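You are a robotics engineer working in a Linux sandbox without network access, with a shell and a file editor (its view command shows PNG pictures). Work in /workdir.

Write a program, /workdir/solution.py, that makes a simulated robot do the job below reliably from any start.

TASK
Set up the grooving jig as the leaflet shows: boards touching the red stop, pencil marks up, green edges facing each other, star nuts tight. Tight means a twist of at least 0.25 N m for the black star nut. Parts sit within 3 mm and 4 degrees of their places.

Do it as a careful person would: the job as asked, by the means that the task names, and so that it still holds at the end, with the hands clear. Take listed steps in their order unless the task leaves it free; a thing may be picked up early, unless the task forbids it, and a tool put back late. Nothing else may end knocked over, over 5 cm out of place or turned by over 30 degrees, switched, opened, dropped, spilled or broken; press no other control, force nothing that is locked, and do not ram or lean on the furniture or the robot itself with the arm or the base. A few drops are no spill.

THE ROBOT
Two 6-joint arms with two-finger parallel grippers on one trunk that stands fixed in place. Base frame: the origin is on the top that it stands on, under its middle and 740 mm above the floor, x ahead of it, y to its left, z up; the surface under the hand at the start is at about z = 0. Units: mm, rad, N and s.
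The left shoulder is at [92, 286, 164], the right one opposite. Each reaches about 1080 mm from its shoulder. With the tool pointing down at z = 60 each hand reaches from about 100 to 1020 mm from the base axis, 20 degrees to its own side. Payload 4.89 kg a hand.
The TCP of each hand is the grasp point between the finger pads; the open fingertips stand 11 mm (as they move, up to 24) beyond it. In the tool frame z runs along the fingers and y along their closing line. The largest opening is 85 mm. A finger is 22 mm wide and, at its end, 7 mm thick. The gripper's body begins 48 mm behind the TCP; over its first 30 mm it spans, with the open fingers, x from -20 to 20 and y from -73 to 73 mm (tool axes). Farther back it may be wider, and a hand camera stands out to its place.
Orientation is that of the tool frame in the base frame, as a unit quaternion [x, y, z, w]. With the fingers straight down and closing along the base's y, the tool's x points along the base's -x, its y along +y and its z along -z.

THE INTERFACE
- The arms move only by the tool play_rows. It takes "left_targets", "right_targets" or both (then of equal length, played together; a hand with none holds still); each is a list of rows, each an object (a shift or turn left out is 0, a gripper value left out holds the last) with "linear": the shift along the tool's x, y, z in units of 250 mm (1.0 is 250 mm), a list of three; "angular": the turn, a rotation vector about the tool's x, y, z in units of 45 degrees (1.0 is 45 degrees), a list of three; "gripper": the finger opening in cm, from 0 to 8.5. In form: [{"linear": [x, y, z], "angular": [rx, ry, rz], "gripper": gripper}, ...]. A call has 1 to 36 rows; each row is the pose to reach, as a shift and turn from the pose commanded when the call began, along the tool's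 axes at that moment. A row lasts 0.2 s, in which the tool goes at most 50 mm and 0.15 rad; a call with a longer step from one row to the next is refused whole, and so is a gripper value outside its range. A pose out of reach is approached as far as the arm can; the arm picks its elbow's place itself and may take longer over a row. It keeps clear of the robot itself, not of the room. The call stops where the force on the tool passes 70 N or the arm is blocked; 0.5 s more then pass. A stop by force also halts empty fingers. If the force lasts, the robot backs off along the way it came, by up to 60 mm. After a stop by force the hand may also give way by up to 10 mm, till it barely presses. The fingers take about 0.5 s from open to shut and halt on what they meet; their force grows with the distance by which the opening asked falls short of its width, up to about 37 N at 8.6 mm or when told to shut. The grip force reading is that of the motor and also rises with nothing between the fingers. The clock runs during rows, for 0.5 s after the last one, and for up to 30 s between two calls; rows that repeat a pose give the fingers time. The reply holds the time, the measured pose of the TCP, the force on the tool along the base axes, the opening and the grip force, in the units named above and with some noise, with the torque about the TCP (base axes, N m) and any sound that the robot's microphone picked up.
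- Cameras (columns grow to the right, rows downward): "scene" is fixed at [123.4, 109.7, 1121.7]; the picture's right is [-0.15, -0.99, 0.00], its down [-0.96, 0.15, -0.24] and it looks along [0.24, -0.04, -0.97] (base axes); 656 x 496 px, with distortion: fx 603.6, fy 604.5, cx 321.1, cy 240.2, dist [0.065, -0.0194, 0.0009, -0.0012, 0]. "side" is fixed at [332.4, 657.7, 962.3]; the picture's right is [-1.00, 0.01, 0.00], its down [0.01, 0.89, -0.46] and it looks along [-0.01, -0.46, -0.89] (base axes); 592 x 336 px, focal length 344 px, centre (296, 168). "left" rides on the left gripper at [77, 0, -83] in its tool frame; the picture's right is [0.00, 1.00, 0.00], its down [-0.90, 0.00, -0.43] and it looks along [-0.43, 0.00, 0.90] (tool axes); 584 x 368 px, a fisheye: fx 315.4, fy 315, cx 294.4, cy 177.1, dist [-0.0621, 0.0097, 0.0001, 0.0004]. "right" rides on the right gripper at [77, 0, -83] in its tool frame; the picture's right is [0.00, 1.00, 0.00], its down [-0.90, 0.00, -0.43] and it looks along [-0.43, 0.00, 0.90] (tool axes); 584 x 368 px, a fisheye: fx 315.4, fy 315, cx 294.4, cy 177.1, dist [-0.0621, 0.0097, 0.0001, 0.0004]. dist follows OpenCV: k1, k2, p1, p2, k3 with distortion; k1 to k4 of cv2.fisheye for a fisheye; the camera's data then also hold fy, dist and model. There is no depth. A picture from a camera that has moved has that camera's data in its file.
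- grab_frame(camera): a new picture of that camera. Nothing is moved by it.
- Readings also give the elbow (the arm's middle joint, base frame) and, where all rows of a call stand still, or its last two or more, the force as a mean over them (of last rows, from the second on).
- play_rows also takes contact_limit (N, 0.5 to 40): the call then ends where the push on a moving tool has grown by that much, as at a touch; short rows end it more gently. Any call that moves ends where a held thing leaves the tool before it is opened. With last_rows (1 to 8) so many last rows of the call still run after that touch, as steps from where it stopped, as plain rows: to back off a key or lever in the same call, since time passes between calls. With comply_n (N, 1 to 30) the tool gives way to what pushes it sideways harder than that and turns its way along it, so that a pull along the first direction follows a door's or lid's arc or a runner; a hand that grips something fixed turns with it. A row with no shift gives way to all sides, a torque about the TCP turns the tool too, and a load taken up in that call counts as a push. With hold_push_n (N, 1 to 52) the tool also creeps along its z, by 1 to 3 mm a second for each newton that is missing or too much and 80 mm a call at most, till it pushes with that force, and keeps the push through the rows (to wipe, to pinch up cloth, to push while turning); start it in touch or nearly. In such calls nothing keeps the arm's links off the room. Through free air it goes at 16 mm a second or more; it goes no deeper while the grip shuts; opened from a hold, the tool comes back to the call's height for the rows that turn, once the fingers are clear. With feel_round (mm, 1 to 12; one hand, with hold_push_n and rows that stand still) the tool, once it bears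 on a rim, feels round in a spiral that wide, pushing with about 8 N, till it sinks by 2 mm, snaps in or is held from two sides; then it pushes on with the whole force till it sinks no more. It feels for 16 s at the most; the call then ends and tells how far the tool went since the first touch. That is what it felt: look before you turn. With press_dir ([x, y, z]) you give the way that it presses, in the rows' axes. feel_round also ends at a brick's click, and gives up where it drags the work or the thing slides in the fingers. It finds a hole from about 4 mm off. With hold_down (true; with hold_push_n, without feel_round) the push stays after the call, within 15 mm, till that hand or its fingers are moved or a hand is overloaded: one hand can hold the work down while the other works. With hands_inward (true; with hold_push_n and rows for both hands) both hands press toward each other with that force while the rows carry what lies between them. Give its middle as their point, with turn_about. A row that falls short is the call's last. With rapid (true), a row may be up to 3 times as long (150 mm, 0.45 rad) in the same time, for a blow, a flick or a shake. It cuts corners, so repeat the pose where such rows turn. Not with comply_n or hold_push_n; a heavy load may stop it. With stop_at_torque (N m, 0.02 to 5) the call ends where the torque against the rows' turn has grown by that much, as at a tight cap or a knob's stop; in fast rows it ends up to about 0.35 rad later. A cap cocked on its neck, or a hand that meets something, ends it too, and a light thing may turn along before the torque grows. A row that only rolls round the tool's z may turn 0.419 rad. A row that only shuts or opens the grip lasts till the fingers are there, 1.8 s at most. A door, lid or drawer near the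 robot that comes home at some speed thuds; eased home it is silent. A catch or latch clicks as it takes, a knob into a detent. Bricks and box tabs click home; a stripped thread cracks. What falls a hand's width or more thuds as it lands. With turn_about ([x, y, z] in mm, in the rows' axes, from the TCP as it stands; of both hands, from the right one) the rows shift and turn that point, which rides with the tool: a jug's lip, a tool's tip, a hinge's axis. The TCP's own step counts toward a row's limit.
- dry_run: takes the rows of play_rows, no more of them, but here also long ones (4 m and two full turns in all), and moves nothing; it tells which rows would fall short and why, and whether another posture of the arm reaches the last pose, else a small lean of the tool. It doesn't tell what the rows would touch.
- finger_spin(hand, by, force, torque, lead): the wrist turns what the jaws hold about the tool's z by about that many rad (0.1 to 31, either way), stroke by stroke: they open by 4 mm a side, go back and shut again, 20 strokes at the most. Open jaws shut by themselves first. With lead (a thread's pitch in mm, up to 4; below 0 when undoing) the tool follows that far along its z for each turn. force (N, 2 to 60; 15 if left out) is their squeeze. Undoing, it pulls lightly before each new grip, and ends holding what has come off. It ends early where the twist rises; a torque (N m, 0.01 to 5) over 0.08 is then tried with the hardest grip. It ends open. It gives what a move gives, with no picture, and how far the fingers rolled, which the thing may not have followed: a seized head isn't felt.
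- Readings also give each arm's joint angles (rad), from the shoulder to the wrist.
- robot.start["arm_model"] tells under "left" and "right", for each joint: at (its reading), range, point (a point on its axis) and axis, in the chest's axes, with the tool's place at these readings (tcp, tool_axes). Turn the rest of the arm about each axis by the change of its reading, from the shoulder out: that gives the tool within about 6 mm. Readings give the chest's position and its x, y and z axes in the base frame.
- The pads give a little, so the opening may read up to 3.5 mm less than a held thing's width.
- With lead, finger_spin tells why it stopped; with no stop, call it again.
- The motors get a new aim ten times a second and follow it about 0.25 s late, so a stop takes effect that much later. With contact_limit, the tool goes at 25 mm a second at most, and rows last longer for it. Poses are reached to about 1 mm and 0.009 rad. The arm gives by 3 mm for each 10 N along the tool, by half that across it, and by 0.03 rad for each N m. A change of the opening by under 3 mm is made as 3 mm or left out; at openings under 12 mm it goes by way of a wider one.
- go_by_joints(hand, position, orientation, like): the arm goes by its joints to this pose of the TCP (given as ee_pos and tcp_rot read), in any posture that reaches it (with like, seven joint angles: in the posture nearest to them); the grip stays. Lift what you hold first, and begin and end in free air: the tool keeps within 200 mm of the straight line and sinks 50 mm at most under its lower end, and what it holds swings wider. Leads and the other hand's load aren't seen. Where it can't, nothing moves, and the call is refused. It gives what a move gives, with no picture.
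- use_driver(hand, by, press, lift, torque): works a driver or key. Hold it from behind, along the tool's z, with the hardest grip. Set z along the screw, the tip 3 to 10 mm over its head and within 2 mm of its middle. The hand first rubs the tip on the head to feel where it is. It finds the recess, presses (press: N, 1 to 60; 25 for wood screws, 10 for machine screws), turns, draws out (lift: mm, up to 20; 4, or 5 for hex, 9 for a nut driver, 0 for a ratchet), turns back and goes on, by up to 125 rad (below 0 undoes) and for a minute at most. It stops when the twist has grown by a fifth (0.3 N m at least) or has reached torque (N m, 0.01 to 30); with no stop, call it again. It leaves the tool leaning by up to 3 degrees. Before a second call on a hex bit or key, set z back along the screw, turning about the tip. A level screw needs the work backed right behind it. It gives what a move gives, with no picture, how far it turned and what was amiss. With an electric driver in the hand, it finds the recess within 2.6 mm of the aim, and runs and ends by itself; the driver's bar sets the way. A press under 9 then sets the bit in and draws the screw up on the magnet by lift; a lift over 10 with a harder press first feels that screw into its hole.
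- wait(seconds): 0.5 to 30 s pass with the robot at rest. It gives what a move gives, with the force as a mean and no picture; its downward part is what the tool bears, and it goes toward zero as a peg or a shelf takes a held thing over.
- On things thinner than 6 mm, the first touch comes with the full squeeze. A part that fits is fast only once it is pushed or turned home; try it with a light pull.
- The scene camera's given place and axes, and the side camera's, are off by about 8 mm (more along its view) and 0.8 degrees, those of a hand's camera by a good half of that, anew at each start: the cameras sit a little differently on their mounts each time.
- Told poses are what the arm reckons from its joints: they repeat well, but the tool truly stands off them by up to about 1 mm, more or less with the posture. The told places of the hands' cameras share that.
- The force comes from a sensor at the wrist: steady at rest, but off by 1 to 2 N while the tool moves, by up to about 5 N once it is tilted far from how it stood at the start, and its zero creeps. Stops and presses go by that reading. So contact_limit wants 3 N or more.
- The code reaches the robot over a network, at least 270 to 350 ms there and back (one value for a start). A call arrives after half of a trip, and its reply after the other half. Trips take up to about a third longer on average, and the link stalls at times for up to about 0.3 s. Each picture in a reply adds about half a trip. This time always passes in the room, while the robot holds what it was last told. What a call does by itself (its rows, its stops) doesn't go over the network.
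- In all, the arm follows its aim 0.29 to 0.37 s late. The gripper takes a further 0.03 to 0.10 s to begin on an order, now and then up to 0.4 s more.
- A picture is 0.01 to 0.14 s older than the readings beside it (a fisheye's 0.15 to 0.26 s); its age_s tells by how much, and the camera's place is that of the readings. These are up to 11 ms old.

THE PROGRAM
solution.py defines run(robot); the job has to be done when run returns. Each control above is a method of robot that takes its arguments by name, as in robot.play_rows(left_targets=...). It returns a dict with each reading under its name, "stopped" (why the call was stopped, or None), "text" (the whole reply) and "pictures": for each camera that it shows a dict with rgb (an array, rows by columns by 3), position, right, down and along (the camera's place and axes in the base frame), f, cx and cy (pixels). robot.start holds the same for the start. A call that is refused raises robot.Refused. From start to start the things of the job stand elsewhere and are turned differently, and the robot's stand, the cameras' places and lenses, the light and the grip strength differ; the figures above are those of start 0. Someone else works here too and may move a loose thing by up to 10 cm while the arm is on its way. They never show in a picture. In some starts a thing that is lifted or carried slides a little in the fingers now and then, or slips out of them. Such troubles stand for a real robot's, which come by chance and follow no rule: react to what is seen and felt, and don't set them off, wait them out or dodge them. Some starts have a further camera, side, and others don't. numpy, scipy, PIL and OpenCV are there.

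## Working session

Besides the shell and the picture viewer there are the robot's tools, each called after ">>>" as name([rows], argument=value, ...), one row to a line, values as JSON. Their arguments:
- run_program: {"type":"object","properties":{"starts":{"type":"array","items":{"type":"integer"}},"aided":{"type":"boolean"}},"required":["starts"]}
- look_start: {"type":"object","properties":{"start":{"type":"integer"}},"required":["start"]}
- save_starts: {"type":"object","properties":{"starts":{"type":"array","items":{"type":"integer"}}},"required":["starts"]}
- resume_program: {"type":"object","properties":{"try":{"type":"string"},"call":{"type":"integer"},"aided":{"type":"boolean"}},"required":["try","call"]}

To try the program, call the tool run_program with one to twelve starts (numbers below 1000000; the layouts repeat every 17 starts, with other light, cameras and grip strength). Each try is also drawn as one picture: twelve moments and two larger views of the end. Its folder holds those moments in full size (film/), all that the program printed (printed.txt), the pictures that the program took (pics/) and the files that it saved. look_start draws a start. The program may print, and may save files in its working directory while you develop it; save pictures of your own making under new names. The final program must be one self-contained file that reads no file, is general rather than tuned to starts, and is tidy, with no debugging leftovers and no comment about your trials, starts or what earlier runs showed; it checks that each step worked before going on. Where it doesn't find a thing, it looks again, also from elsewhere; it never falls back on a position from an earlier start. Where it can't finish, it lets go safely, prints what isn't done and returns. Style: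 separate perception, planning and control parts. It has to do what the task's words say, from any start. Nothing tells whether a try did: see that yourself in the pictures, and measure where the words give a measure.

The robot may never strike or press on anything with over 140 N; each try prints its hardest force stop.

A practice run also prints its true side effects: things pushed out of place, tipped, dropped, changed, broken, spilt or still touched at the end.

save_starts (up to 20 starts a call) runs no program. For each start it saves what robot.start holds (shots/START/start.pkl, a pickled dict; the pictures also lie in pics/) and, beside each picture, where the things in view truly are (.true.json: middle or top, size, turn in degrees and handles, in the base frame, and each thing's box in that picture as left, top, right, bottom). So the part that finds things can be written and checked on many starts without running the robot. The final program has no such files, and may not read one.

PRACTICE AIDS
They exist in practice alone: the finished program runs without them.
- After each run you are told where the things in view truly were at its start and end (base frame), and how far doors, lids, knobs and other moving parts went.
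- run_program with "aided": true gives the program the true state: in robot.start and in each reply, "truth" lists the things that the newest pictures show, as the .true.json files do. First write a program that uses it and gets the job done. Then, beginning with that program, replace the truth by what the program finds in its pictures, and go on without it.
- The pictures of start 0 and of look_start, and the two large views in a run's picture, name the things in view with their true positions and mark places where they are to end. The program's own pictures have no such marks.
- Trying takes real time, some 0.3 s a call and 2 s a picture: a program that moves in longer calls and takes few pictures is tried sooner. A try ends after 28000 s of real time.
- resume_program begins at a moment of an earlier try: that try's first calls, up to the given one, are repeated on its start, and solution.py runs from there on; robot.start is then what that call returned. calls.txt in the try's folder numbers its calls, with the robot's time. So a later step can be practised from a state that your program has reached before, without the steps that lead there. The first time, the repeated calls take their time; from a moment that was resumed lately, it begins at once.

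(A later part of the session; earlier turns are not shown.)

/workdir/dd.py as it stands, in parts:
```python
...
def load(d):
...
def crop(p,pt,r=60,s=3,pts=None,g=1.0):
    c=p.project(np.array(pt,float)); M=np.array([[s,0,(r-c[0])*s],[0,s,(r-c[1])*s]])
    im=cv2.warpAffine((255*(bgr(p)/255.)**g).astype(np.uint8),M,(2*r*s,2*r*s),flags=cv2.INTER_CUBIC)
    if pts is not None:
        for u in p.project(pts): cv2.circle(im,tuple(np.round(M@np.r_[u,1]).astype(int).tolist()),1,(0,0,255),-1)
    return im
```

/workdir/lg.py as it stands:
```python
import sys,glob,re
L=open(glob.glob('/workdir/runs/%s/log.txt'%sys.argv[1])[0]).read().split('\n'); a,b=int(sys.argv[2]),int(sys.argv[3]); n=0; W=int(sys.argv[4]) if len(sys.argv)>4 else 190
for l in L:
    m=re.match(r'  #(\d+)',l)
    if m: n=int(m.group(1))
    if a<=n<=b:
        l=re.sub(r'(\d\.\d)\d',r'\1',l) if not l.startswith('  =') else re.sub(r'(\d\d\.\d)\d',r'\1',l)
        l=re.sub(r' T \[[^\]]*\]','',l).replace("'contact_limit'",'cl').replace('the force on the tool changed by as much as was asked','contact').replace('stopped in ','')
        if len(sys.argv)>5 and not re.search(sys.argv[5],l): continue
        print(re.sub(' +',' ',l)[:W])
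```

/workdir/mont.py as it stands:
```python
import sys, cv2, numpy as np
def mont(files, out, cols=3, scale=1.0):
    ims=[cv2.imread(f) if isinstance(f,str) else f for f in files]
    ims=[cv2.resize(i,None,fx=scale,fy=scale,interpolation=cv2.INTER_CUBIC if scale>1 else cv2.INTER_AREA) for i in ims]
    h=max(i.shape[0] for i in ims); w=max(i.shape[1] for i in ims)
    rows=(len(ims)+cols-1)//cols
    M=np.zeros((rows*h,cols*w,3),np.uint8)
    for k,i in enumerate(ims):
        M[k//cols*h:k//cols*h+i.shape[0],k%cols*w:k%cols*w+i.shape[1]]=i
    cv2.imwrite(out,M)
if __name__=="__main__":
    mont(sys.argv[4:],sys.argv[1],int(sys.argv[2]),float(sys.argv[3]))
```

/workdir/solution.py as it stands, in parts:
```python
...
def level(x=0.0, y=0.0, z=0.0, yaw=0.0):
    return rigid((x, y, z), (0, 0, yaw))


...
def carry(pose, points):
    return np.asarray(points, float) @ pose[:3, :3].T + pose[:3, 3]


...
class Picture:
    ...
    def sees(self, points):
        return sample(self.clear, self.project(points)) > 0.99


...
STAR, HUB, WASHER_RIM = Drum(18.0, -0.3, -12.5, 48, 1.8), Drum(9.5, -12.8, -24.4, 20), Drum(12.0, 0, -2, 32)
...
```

```bash
cd /workdir && grep -n "STOCK\|= find_round washer.*pic0" runs/010_start68/log.txt | sed -E 's/([0-9]\.[0-9])[0-9] /\1 /g; s/pic[0-9]+, //g' | cut -c1-900 | head -2; python3 lg.py 010_start68 384 391 260 '^  #|TEXT'; python3 lg.py 010_start68 604 616 330 | grep -v '^ ='; grep INSPECT runs/010_start68/log.txt | tail -3;  grep INSPECT runs/010_start77/log.txt | tail -2; grep -h measure_placed runs/010_start68/log.txt | tail -6 | sed -E 's/\((board|fence).*\) ->/->/' | cut -c1-200
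```

```text
59:  = find_round washer, (pic9), 10, 19.0 -> ((<494.3 57.4 19.5 y-147.6 t2.48>, 0.89), (<495.2 145.7 18.5 y-80.0 t2.12>, 0.86), (<494.1 13.5 19.7 y170.0 t1.79>, 0.92), (<495.6 101.5 18.3 y101.3 t1.71>, 0.86), (<455.9 -226.8 12.0 y-58.5 t30.34>, 0.57), (<-57.2 -174.4 13.2 y-60.7 t47.58>, 0.52), (<533.4 146.9 21.6 y121.9 t38.99>, 0.47), (<10.2 -123.9 35.4 y34.9 t37.35>, 0.90), (<481.9 -556.7 23.5 y93.9 t67.06>, 0.67), (<159.8 -650.3 5.5 y84.4 t42.28>, 0.51)) 6.2s
60:STOCK board<347.8 322.6 16.0 y-179.5 t0.00> board<362.4 414.5 16.0 y178.1 t0.00> fence strip<297.2 -145.5 16.0 y2.1 t0.00> fence strip<347.3 531.6 16.0 y-4.3 t0.00> guide rail<291.8 -215.6 12.0 y-5.3 t0.00> guide rail<268.2 -301.7 12.0 y-174.4 t0.00> hardware board<494.2 79.2 9.0 y-89.9 t0.00> star nut<461.6 -240.4 3.6 y-157.5 t177.58> star nut<543.3 156.9 24.3 y-113.2 t1.66> star nut<492.3 255.1 37.9 y-90.7 t4.46> star nut<226.1 -359.6 25.7 y-6.4 t4.08> washer<494.1 13.5 19.7 y170.0 t1.79> washer<10.2 -123.9 35.4 y34.9 t37.35> washer<494.3 57.4 19.5 y-147.6 t2.48> washer<495.2 145.7 18.5 y-80.0 t2.12>
 #384 t761.0 r 26r <299.8 -720.1 400.8 y134.3 t179.8> F [-0.2 -0.1 -0.7] gap 85.2 0.0 
 #385 t766.2 l 25r <171.3 291.3 237.7 y124.8 t179.8> F [ 0.1 -0.2 -0.8] gap 84.8 0.1 
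 TEXT left hand out of reach, approached as far as the arm can: row 18 (row 18: the arm would meet the robot's body; short by 29.0 mm and 0.0 rad)
 #386 look left pic132 <171.3 291.3 237.7 y124.8 t179.8>
 #387 t767.7 l 8r <171.0 290.6 236.9 y124.8 t179.7> F [ 1. 0.3 -0.8] gap 84.8 0.0 
 TEXT left hand out of reach, approached as far as the arm can: row 1 (row 1: the arm would meet the robot's body; short by 20.0 mm and 0.07 rad)
 #388 look left pic133 <171.0 290.6 236.9 y124.8 t179.7>
 #389 t769.5 l 24r <171.0 290.6 236.9 y124.8 t179.7> F [ 1. 0. -0.7] gap 84.8 0.1 
 TEXT left hand out of reach, approached as far as the arm can: row 1 (row 1: the arm would meet the robot's body; short by 5.0 mm and 0.0 rad)
 #390 look left pic134 <171.0 290.6 236.9 y124.8 t179.7>
 #391 t773.2 l 12r <20.2 134.7 228.4 y46.0 t179.5> F [-0.1 0. -0.4] gap 84.8 0.0 
 #604 t1683.4 r 6r <269.1 -316.5 127.9 y45.1 t179.7> F [-1. -0.3 -0.3] gap 85.2 0.0 
 #605 look right pic217 <269.1 -316.5 127.9 y45.1 t179.7>
> regrip star nut<226.0 -359.3 25.4 y-67.7 t0.0>, (<400.8 16.8 72.9 y90.0 t0.0>, <400.8 16.8 72.9 y120.0 t0.0>, <400.8 16.8 72.9 y150.0 t0.0>, <400.8 16.8 72.9 y-179.9 t0.0>, <400.8 16.8 72.9 y-149.9 t0.0>, <400.8 16.8 72.9 y-119.9 t0.0>, <400.8 16.8 72.9 y-89.9 t0.0>, <400.8 16.8 72.9 y-59.9 t0.0>, <400.8 16.8 72.9 y-29.9 t0.0>
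< regrip (Grip(right star nut<226.0 -359.3 25.4 y-67.7 t0.0> hold<-0.4 3.2 9.0 y-82.2 t168.0> o58), <284.0 -320.0 25.0 y-97.7 t0.0>)
> take Grip(right star nut<226.0 -359.3 25.4 y-67.7 t0.0> hold<-0.4 3.2 9.0 y-82.2 t168.0> o58)
 #606 t1691.9 r 26r <229.3 -357.7 110.1 y-149.9 t167.9> F [-0.9 -1. 0.2] gap 57.2 0.0 
 #607 look right pic218 <229.3 -357.7 110.1 y-149.9 t167.9>
 #608 t1694.5 r 4r <229.2 -357.8 62.6 y-149.9 t167.9> F [ 0. -0.4 0.5] gap 57.2 0.1 
 #609 look right pic219 <229.2 -357.8 62.6 y-149.9 t167.9>
 #610 t1698.0 r 9r {cl: 4.0} <229.4 -357.9 38.0 y-149.9 t167.9> F [-1.8 -0.6 0. ] gap 57.2 0.0 
 TEXT right hand out of reach, approached as far as the arm can: row 9 (row 9: the arm would meet the robot's body; short by 3.0 mm and 0.0 rad)
 #611 t1699.3 r 2r <229.4 -357.9 38.0 y-149.9 t167.9> F [-1.4 -0.5 0. ] gap 57.2 0.0 
! Setback in take the fingers did not get hold of the star nut
PRINT star nut 4: the fingers did not get hold of the star nut
> clear_hands 
 #612 t1701.4 r 6r <228.9 -358.2 129.5 y-149.9 t168.0> F [-0.8 -0.7 -1. ] gap 57.2 0.0 
> regrip star nut<225.8 -359.4 25.3 y-67.7 t0.0>, (<400.8 16.8 72.9 y90.0 t0.0>, <400.8 16.8 72.9 y120.0 t0.0>, <400.8 16.8 72.9 y150.0 t0.0>, <400.8 16.8 72.9 y-179.9 t0.0>, <400.8 16.8 72.9 y-149.9 t0.0>, <400.8 16.8 72.9 y-119.9 t0.0>, <400.8 16.8 72.9 y-89.9 t0.0>, <400.8 16.8 72.9 y-59.9 t0.0>, <400.8 16.8 72.9 y-29.9 t0.0>
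< regrip (Grip(right star nut<225.8 -359.4 25.3 y-67.7 t0.0> hold<-1.4 10.7 11.0 y-82.3 t168.0> o58), <284.0 -320.0 25.0 y-97.7 t0.0>)
> examine star nut<225.8 -359.4 25.3 y-67.7 t0.0>
 #613 t1704.4 r 17r <233.4 -363.3 129.6 y-136.7 t169.4> F [-0.3 -1.3 0.1] gap 85.2 0.0 STOP row 4 (right hand): the arm was blocked (arm near the robot's body); the commanded pose is now the measured one
 TEXT stops so far: 1
! Setback in examine row 4 (right hand): the arm was blocked (arm near the robot's body); the commanded pose is now the measured one
PRINT star nut 4: row 4 (right hand): the arm was blocked (arm near the robot's body); the commanded pose is now the measured one
> clear_hands 
 #614 t1705.7 r 2r <233.4 -363.3 129.6 y-136.7 t169.4> F [-0.2 -1.3 -0.2] gap 85.2 0.0 
 TEXT stops so far: 1
 #615 t1708.6 r 10r <330.0 -470.4 370.6 y-179.9 t154.5> F [-0.8 -1.6 0.3] gap 85.2 0.1 
 TEXT stops so far: 1
 #616 look right pic220 <330.0 -470.4 370.6 y-179.9 t154.5>
INSPECT board<-0.33 26.67 16.13 y-0.10 t0.62> board<4.18 -25.31 16.66 y-0.25 t2.55> strip<-0.26 71.67 15.55 y-0.25 t6.22> strip<-0.56 -71.72 13.82 y-179.49 t0.09>  rail<61.92 -0.80 27.82 y-90.04 t0.18>  rail<-62.43 0.37 28.10 y89.92 t0.21> unseen 0
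INSPECT board<-0.16 26.65 15.70 y-0.15 t0.61> board<4.30 -25.58 16.46 y-0.45 t2.50> strip<-0.31 71.78 15.61 y-0.30 t6.21> strip<-0.56 -72.12 13.51 y-179.52 t0.12>  rail<61.89 -0.75 27.84 y-90.19 t0.22>  rail<-62.34 0.57 27.34 y89.88 t0.17> unseen 0
INSPECT board<-0.36 26.82 15.83 y-0.08 t0.72> board<4.37 -25.44 16.55 y-0.25 t2.58> strip<-0.43 71.48 15.20 y-0.16 t6.20> strip<-0.57 -72.03 13.25 y-179.54 t0.13>  rail<61.91 -0.76 27.75 y-89.94 t0.14>  rail<-62.65 0.59 26.80 y89.90 t0.17> unseen 0
INSPECT board<-0.04 -25.49 16.05 y0.03 t0.48> board<-0.06 26.61 15.84 y-0.06 t0.48> strip<-2.06 -72.89 9.88 y-179.26 t4.43> strip<0.22 71.81 15.51 y-0.02 t4.52>  rail<62.83 0.14 27.85 y-90.06 t0.28>  rail<-62.68 -0.89 27.51 y89.75 t0.30> unseen 0
INSPECT board<0.42 -25.47 15.97 y0.03 t0.42> board<0.14 26.63 15.67 y-0.13 t0.63> strip<-2.06 -73.15 9.87 y-179.14 t4.41> strip<0.59 71.83 14.79 y-0.02 t4.51>  rail<63.10 0.14 27.96 y-89.85 t0.29>  rail<-62.08 -0.89 27.39 y89.80 t0.26> unseen 0
  = measure_placed board, pic240, <302.90 79.50 33.99 y89.91 t0.61>, (guide rail<330.15 141.22 45.83 y-0.12 t0.22>, guide rail<328.98 16.99 45.32 y179.95 t0.17>, washer<258.90 17.13 48.93 y90.07 t0.52
  = measure_placed board, pic240, <355.12 84.01 34.76 y89.60 t2.50>, (guide rail<330.15 141.22 45.83 y-0.12 t0.22>, guide rail<328.98 16.99 45.32 y179.95 t0.17>, washer<258.90 17.13 48.93 y90.07 t0.52
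  = measure_placed fence strip, pic240, <257.77 79.31 33.90 y89.75 t6.21>, (guide rail<330.15 141.22 45.83 y-0.12 t0.22>, guide rail<328.98 16.99 45.32 y179.95 t0.17>, washer<258.90 17.13 48.93 y90.07
  = measure_placed fence strip, pic240, <401.67 79.19 31.80 y-89.47 t0.12>, (guide rail<330.15 141.22 45.83 y-0.12 t0.22>, guide rail<328.98 16.99 45.32 y179.95 t0.17>, washer<258.90 17.13 48.93 y90.0
  = measure_placed guide rail, pic240, <330.25 141.58 46.14 y-0.13 t0.22>, (star nut<258.77 17.31 73.04 y90.07 t0.77>, star nut<258.45 141.71 72.10 y90.08 t1.09>, star nut<400.91 141.69 72.07 y90.08 t
  = measure_placed guide rail, pic240, <329.04 17.35 45.63 y179.94 t0.17>, (star nut<258.77 17.31 73.04 y90.07 t0.77>, star nut<258.45 141.71 72.10 y90.08 t1.09>, star nut<400.91 141.69 72.07 y90.08 t
```

```bash
cd /workdir && cat > /tmp/t.py <<'E'
import sys; sys.path.insert(0,'/workdir')
from dd import *
from solution import *
pics,T,ex=load('010_start68')
ims=[]
for n,pt in ((129,(20.6,135.2,14.7)),(130,(20.6,135.2,14.7)),(134,(17.7,-127.7,18.9)),(136,(17.7,-127.7,18.9)),(135,(-9.4,22.7,28)),(131,(215.8,-351.6,14.2))):
    ims.append(crop(pics[n],pt,50,2,carry(level(*pt),WASHER_RIM.ring[::2]),0.7))
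vs=[p for p in pics[:16] if p.sees(np.array((10,-124,35.)))]
ims+=[crop(p,(10,-124,35),50,2,carry(level(10,-124,35),WASHER_RIM.ring[::2]),0.7) for p in vs[:6]]
mont(ims,'/workdir/v/a.png',6)
E
python3 /tmp/t.py
```

```text
(no output)
```

View /workdir/v/a.png

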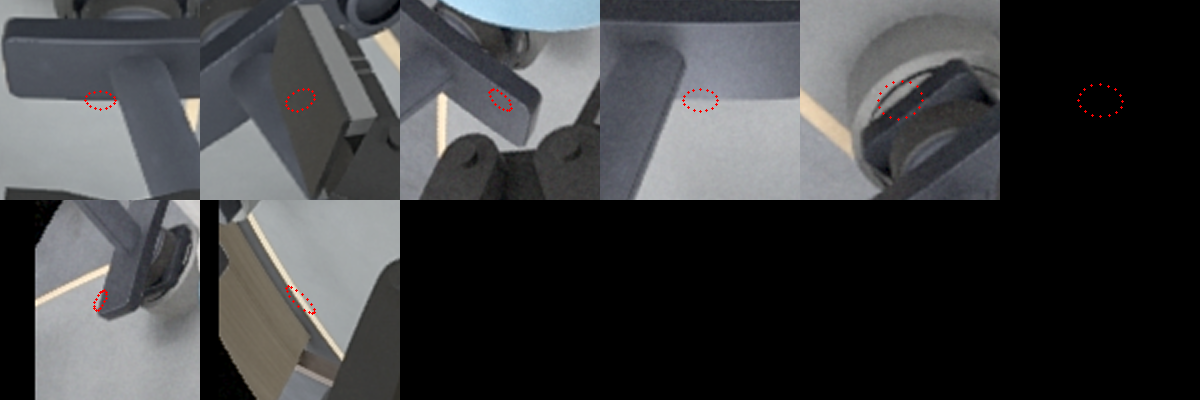

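```bash
cd /workdir && cat build.sh && wc -l src/*.py && cat src/a_head.py
```

```text
#!/bin/bash
# usage: build.sh [experiment file]
cd /workdir; cat src/[a-e]_*.py $1 > solution.py; python3 -m py_compile solution.py
   186 src/a_head.py
   536 src/b_percep.py
   261 src/b_q_round.py
   498 src/c_plan.py
   105 src/d_control.py
   536 src/e_job.py
  2122 total
"""Sets up the grooving jig: two boards, two fence strips, two guide rails, four washers, four star nuts.

Units are mm, rad, N and s. A pose is a 4 x 4 matrix in the robot's base frame.
The file has five parts: geometry, perception, planning, control and the job itself.
"""
import contextlib
import itertools
from dataclasses import dataclass
from functools import cached_property, partial

import cv2
import numpy as np
from scipy import ndimage
from scipy.spatial.transform import Rotation


# ======================================================================================
# Geometry
# ======================================================================================

UP = np.array([0.0, 0.0, 1.0])


def rigid(position=(0, 0, 0), turn=(0, 0, 0)):
    """The pose with this position and this rotation vector."""
    pose = np.eye(4)
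    pose[:3, :3] = cv2.Rodrigues(np.asarray(turn, float))[0]
    pose[:3, 3] = position
    return pose


def level(x=0.0, y=0.0, z=0.0, yaw=0.0):
    return rigid((x, y, z), (0, 0, yaw))


def inverse(pose):
    back = np.eye(4)
    back[:3, :3] = pose[:3, :3].T
    back[:3, 3] = -pose[:3, :3].T @ pose[:3, 3]
    return back


def carry(pose, points):
    return np.asarray(points, float) @ pose[:3, :3].T + pose[:3, 3]


def shifted(pose, shift):
    moved = pose.copy()
    moved[:3, 3] += shift
    return moved


def turn_of(pose):
    return Rotation.from_matrix(pose[:3, :3]).as_rotvec()


def yaw_of(pose):
    return np.arctan2(pose[1, 0], pose[0, 0])


def tilt_of(pose):
    return np.arccos(np.clip(pose[2, 2], -1, 1))


def wrap(angle, period=2 * np.pi):
    return (angle + period / 2) % period - period / 2


def length(vectors):
    return np.linalg.norm(vectors, axis=-1)


def unit(vectors):
    return vectors / np.maximum(length(vectors), 1e-9)[..., None]


def heading(angle):
    return np.stack([np.cos(angle), np.sin(angle), np.zeros_like(angle)], -1)


def turn_between(start, end):
    """The shortest rotation vector that takes one unit vector to another."""
    axis = np.cross(start, end)
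    if length(axis) < 1e-6 and np.dot(start, end) < 0:
        return np.pi * unit(np.cross(start, (0.6, 0.8, 0.1)))
    return unit(axis) * np.arctan2(length(axis), np.dot(start, end))


def leant(pose, axis):
    """The pose, turned no more than it takes to bring its z onto `axis`."""
    return rigid(pose[:3, 3], turn_between(pose[:3, 2], axis)) @ shifted(pose, -pose[:3, 3])


# ---------------------------------------------------------------------------- the hand

FINGERS_DOWN = np.diag([-1.0, 1.0, -1.0, 1.0])
CAMERA_LEAN = np.radians(25.45)
CAMERA_BLOCK = ((20, -28, -120), (100, 28, -68))
FULL_GAP = 85.0


def tool_pose(position, yaw=0.0, pitch=0.0):
    """Fingers down; the camera looks toward `yaw`, and `pitch` lifts the fingers that way."""
    return rigid(position, (0, 0, yaw)) @ rigid(turn=(0, -pitch, 0)) @ FINGERS_DOWN


def tip_reach(gap):
    """How far the fingertips stand beyond the TCP at this opening."""
    return float(np.interp(gap, (0, 10, 24, 36, 52, 70, 85), (23.8, 24.0, 23.7, 22.9, 20.5, 15.8, 11.3)))


def slant_of(tool):
    """How far the fingers point away from straight down."""
    return np.pi - tilt_of(tool)


def hand_blocks(gap):
    """The gripper as boxes (low corner, high corner) in the tool frame."""
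    tip, half = tip_reach(gap), gap / 2
    blocks = [((-20, -46 - 0.32 * gap, -78), (20, 46 + 0.32 * gap, -48)),
              ((-38, -45, -142), (38, 45, -78))]
    for low, high, width, inner, outer in ((-12, 0, 11, 0, 8), (-24, -12, 11, 0, 12.5),
                                           (-38, -24, 11, 0, 15), (-48 - tip, -38, 20, -2, 33)):
        blocks.append(((-width, half + inner, tip + low), (width, half + outer, tip + high)))
        blocks.append(((-width, -half - outer, tip + low), (width, -half - inner, tip + high)))
    return np.array(blocks, float)


# ---------------------------------------------------------------------------- the kit
# The jig's frame lies in the middle of its top, with x toward the red stop.

JIG_TOP = 18.0
JIG_HALF = (190.0, 105.0)
STOP_FACE, STOP_BACK, STOP_HALF, STOP_HEIGHT = 160.5, 180.5, 50.0, 14.0
STUD_X, STUD_Y, STUD_RADIUS, STUD_HEIGHT = 62.55, 71.3, 4.0, 37.0
CORNER_SIGNS = np.array([(1, 1, 0), (1, -1, 0), (-1, 1, 0), (-1, -1, 0)], float)
STUDS = CORNER_SIGNS * (STUD_X, STUD_Y, 0)
SCREWS = CORNER_SIGNS * (172.2, 88.1, 0)


@dataclass(eq=False)
class Kind:
    """A kind of part. Its frame lies in the middle of its top, with x along it."""
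    name: str
    length: float
    width: float
    thickness: float
    material: str = ""
    hole_offset: float = 0.0
    mark: tuple = ()      # a material, and the spots where it shows only if the part lies the right way round
    discs: tuple = ()     # what a round part is made of: (radius, top, bottom)
    ridges: tuple = ()

    @property
    def block(self):
        return np.array([(-self.length / 2, -self.width / 2, -self.thickness), (self.length / 2, self.width / 2, 0)])

    @property
    def middle(self):
        """The middle of what the fingers hold."""
        return (self.discs[0][2] if self.discs else -self.thickness) / 2 * UP

    def solids(self, pose):
        """The part as (frame, boxes in that frame) pairs."""
        if not self.discs:
            return [(pose, [self.block, *self.ridges])]
        blocks = [((-radius, -0.35 * radius, bottom), (radius, 0.35 * radius, top)) for radius, top, bottom in self.discs]
        return [(pose @ level(yaw=turn * np.pi / 4), blocks) for turn in range(4)]

    def underside(self, pose):
        """The height of the part's lowest point."""
        if not self.discs:
            return carry(pose, list(itertools.product(*self.block.T)))[:, 2].min()
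        return pose[2, 3] + min(height * pose[2, 2] - radius * length(pose[2, :2])
                                for radius, *heights in self.discs for height in heights)


BOARD = Kind("board", 320, 52, 16, "maple", mark=("maple", [(x, y, 0) for x in (-147, -149, -151) for y in (-1, 0, 1)]))
STRIP = Kind("fence strip", 240, 36, 16, "walnut", STUD_X)
RAIL = Kind("guide rail", 192, 40, 12, "beech", STUD_Y, ("green", [(x, -17, 0) for x in range(-90, 91, 10)]))
WASHER = Kind("washer", 24, 24, 2, discs=((12, 0, -2),))
NUT = Kind("star nut", 39.5, 39.5, 25, discs=((19.75, 0, -13), (9.5, -13, -25)))
HARDWARE_BOARD = Kind("hardware board", 400, 52, 9, "plywood",
                      ridges=tuple(((x - 3, -18, 0), (x + 3, 18, 8)) for x in (-66, -22, 22, 66)))
HOLE_RADIUS, GREEN_BAND, PENCIL_SPACING, THREAD_PITCH = 4.5, 6.0, 36.0, 1.25
LEAFLET_WIDTH, LEAFLET_LENGTH, LEAFLET_SLOPE = 420.0, 297.0, np.radians(63)
```

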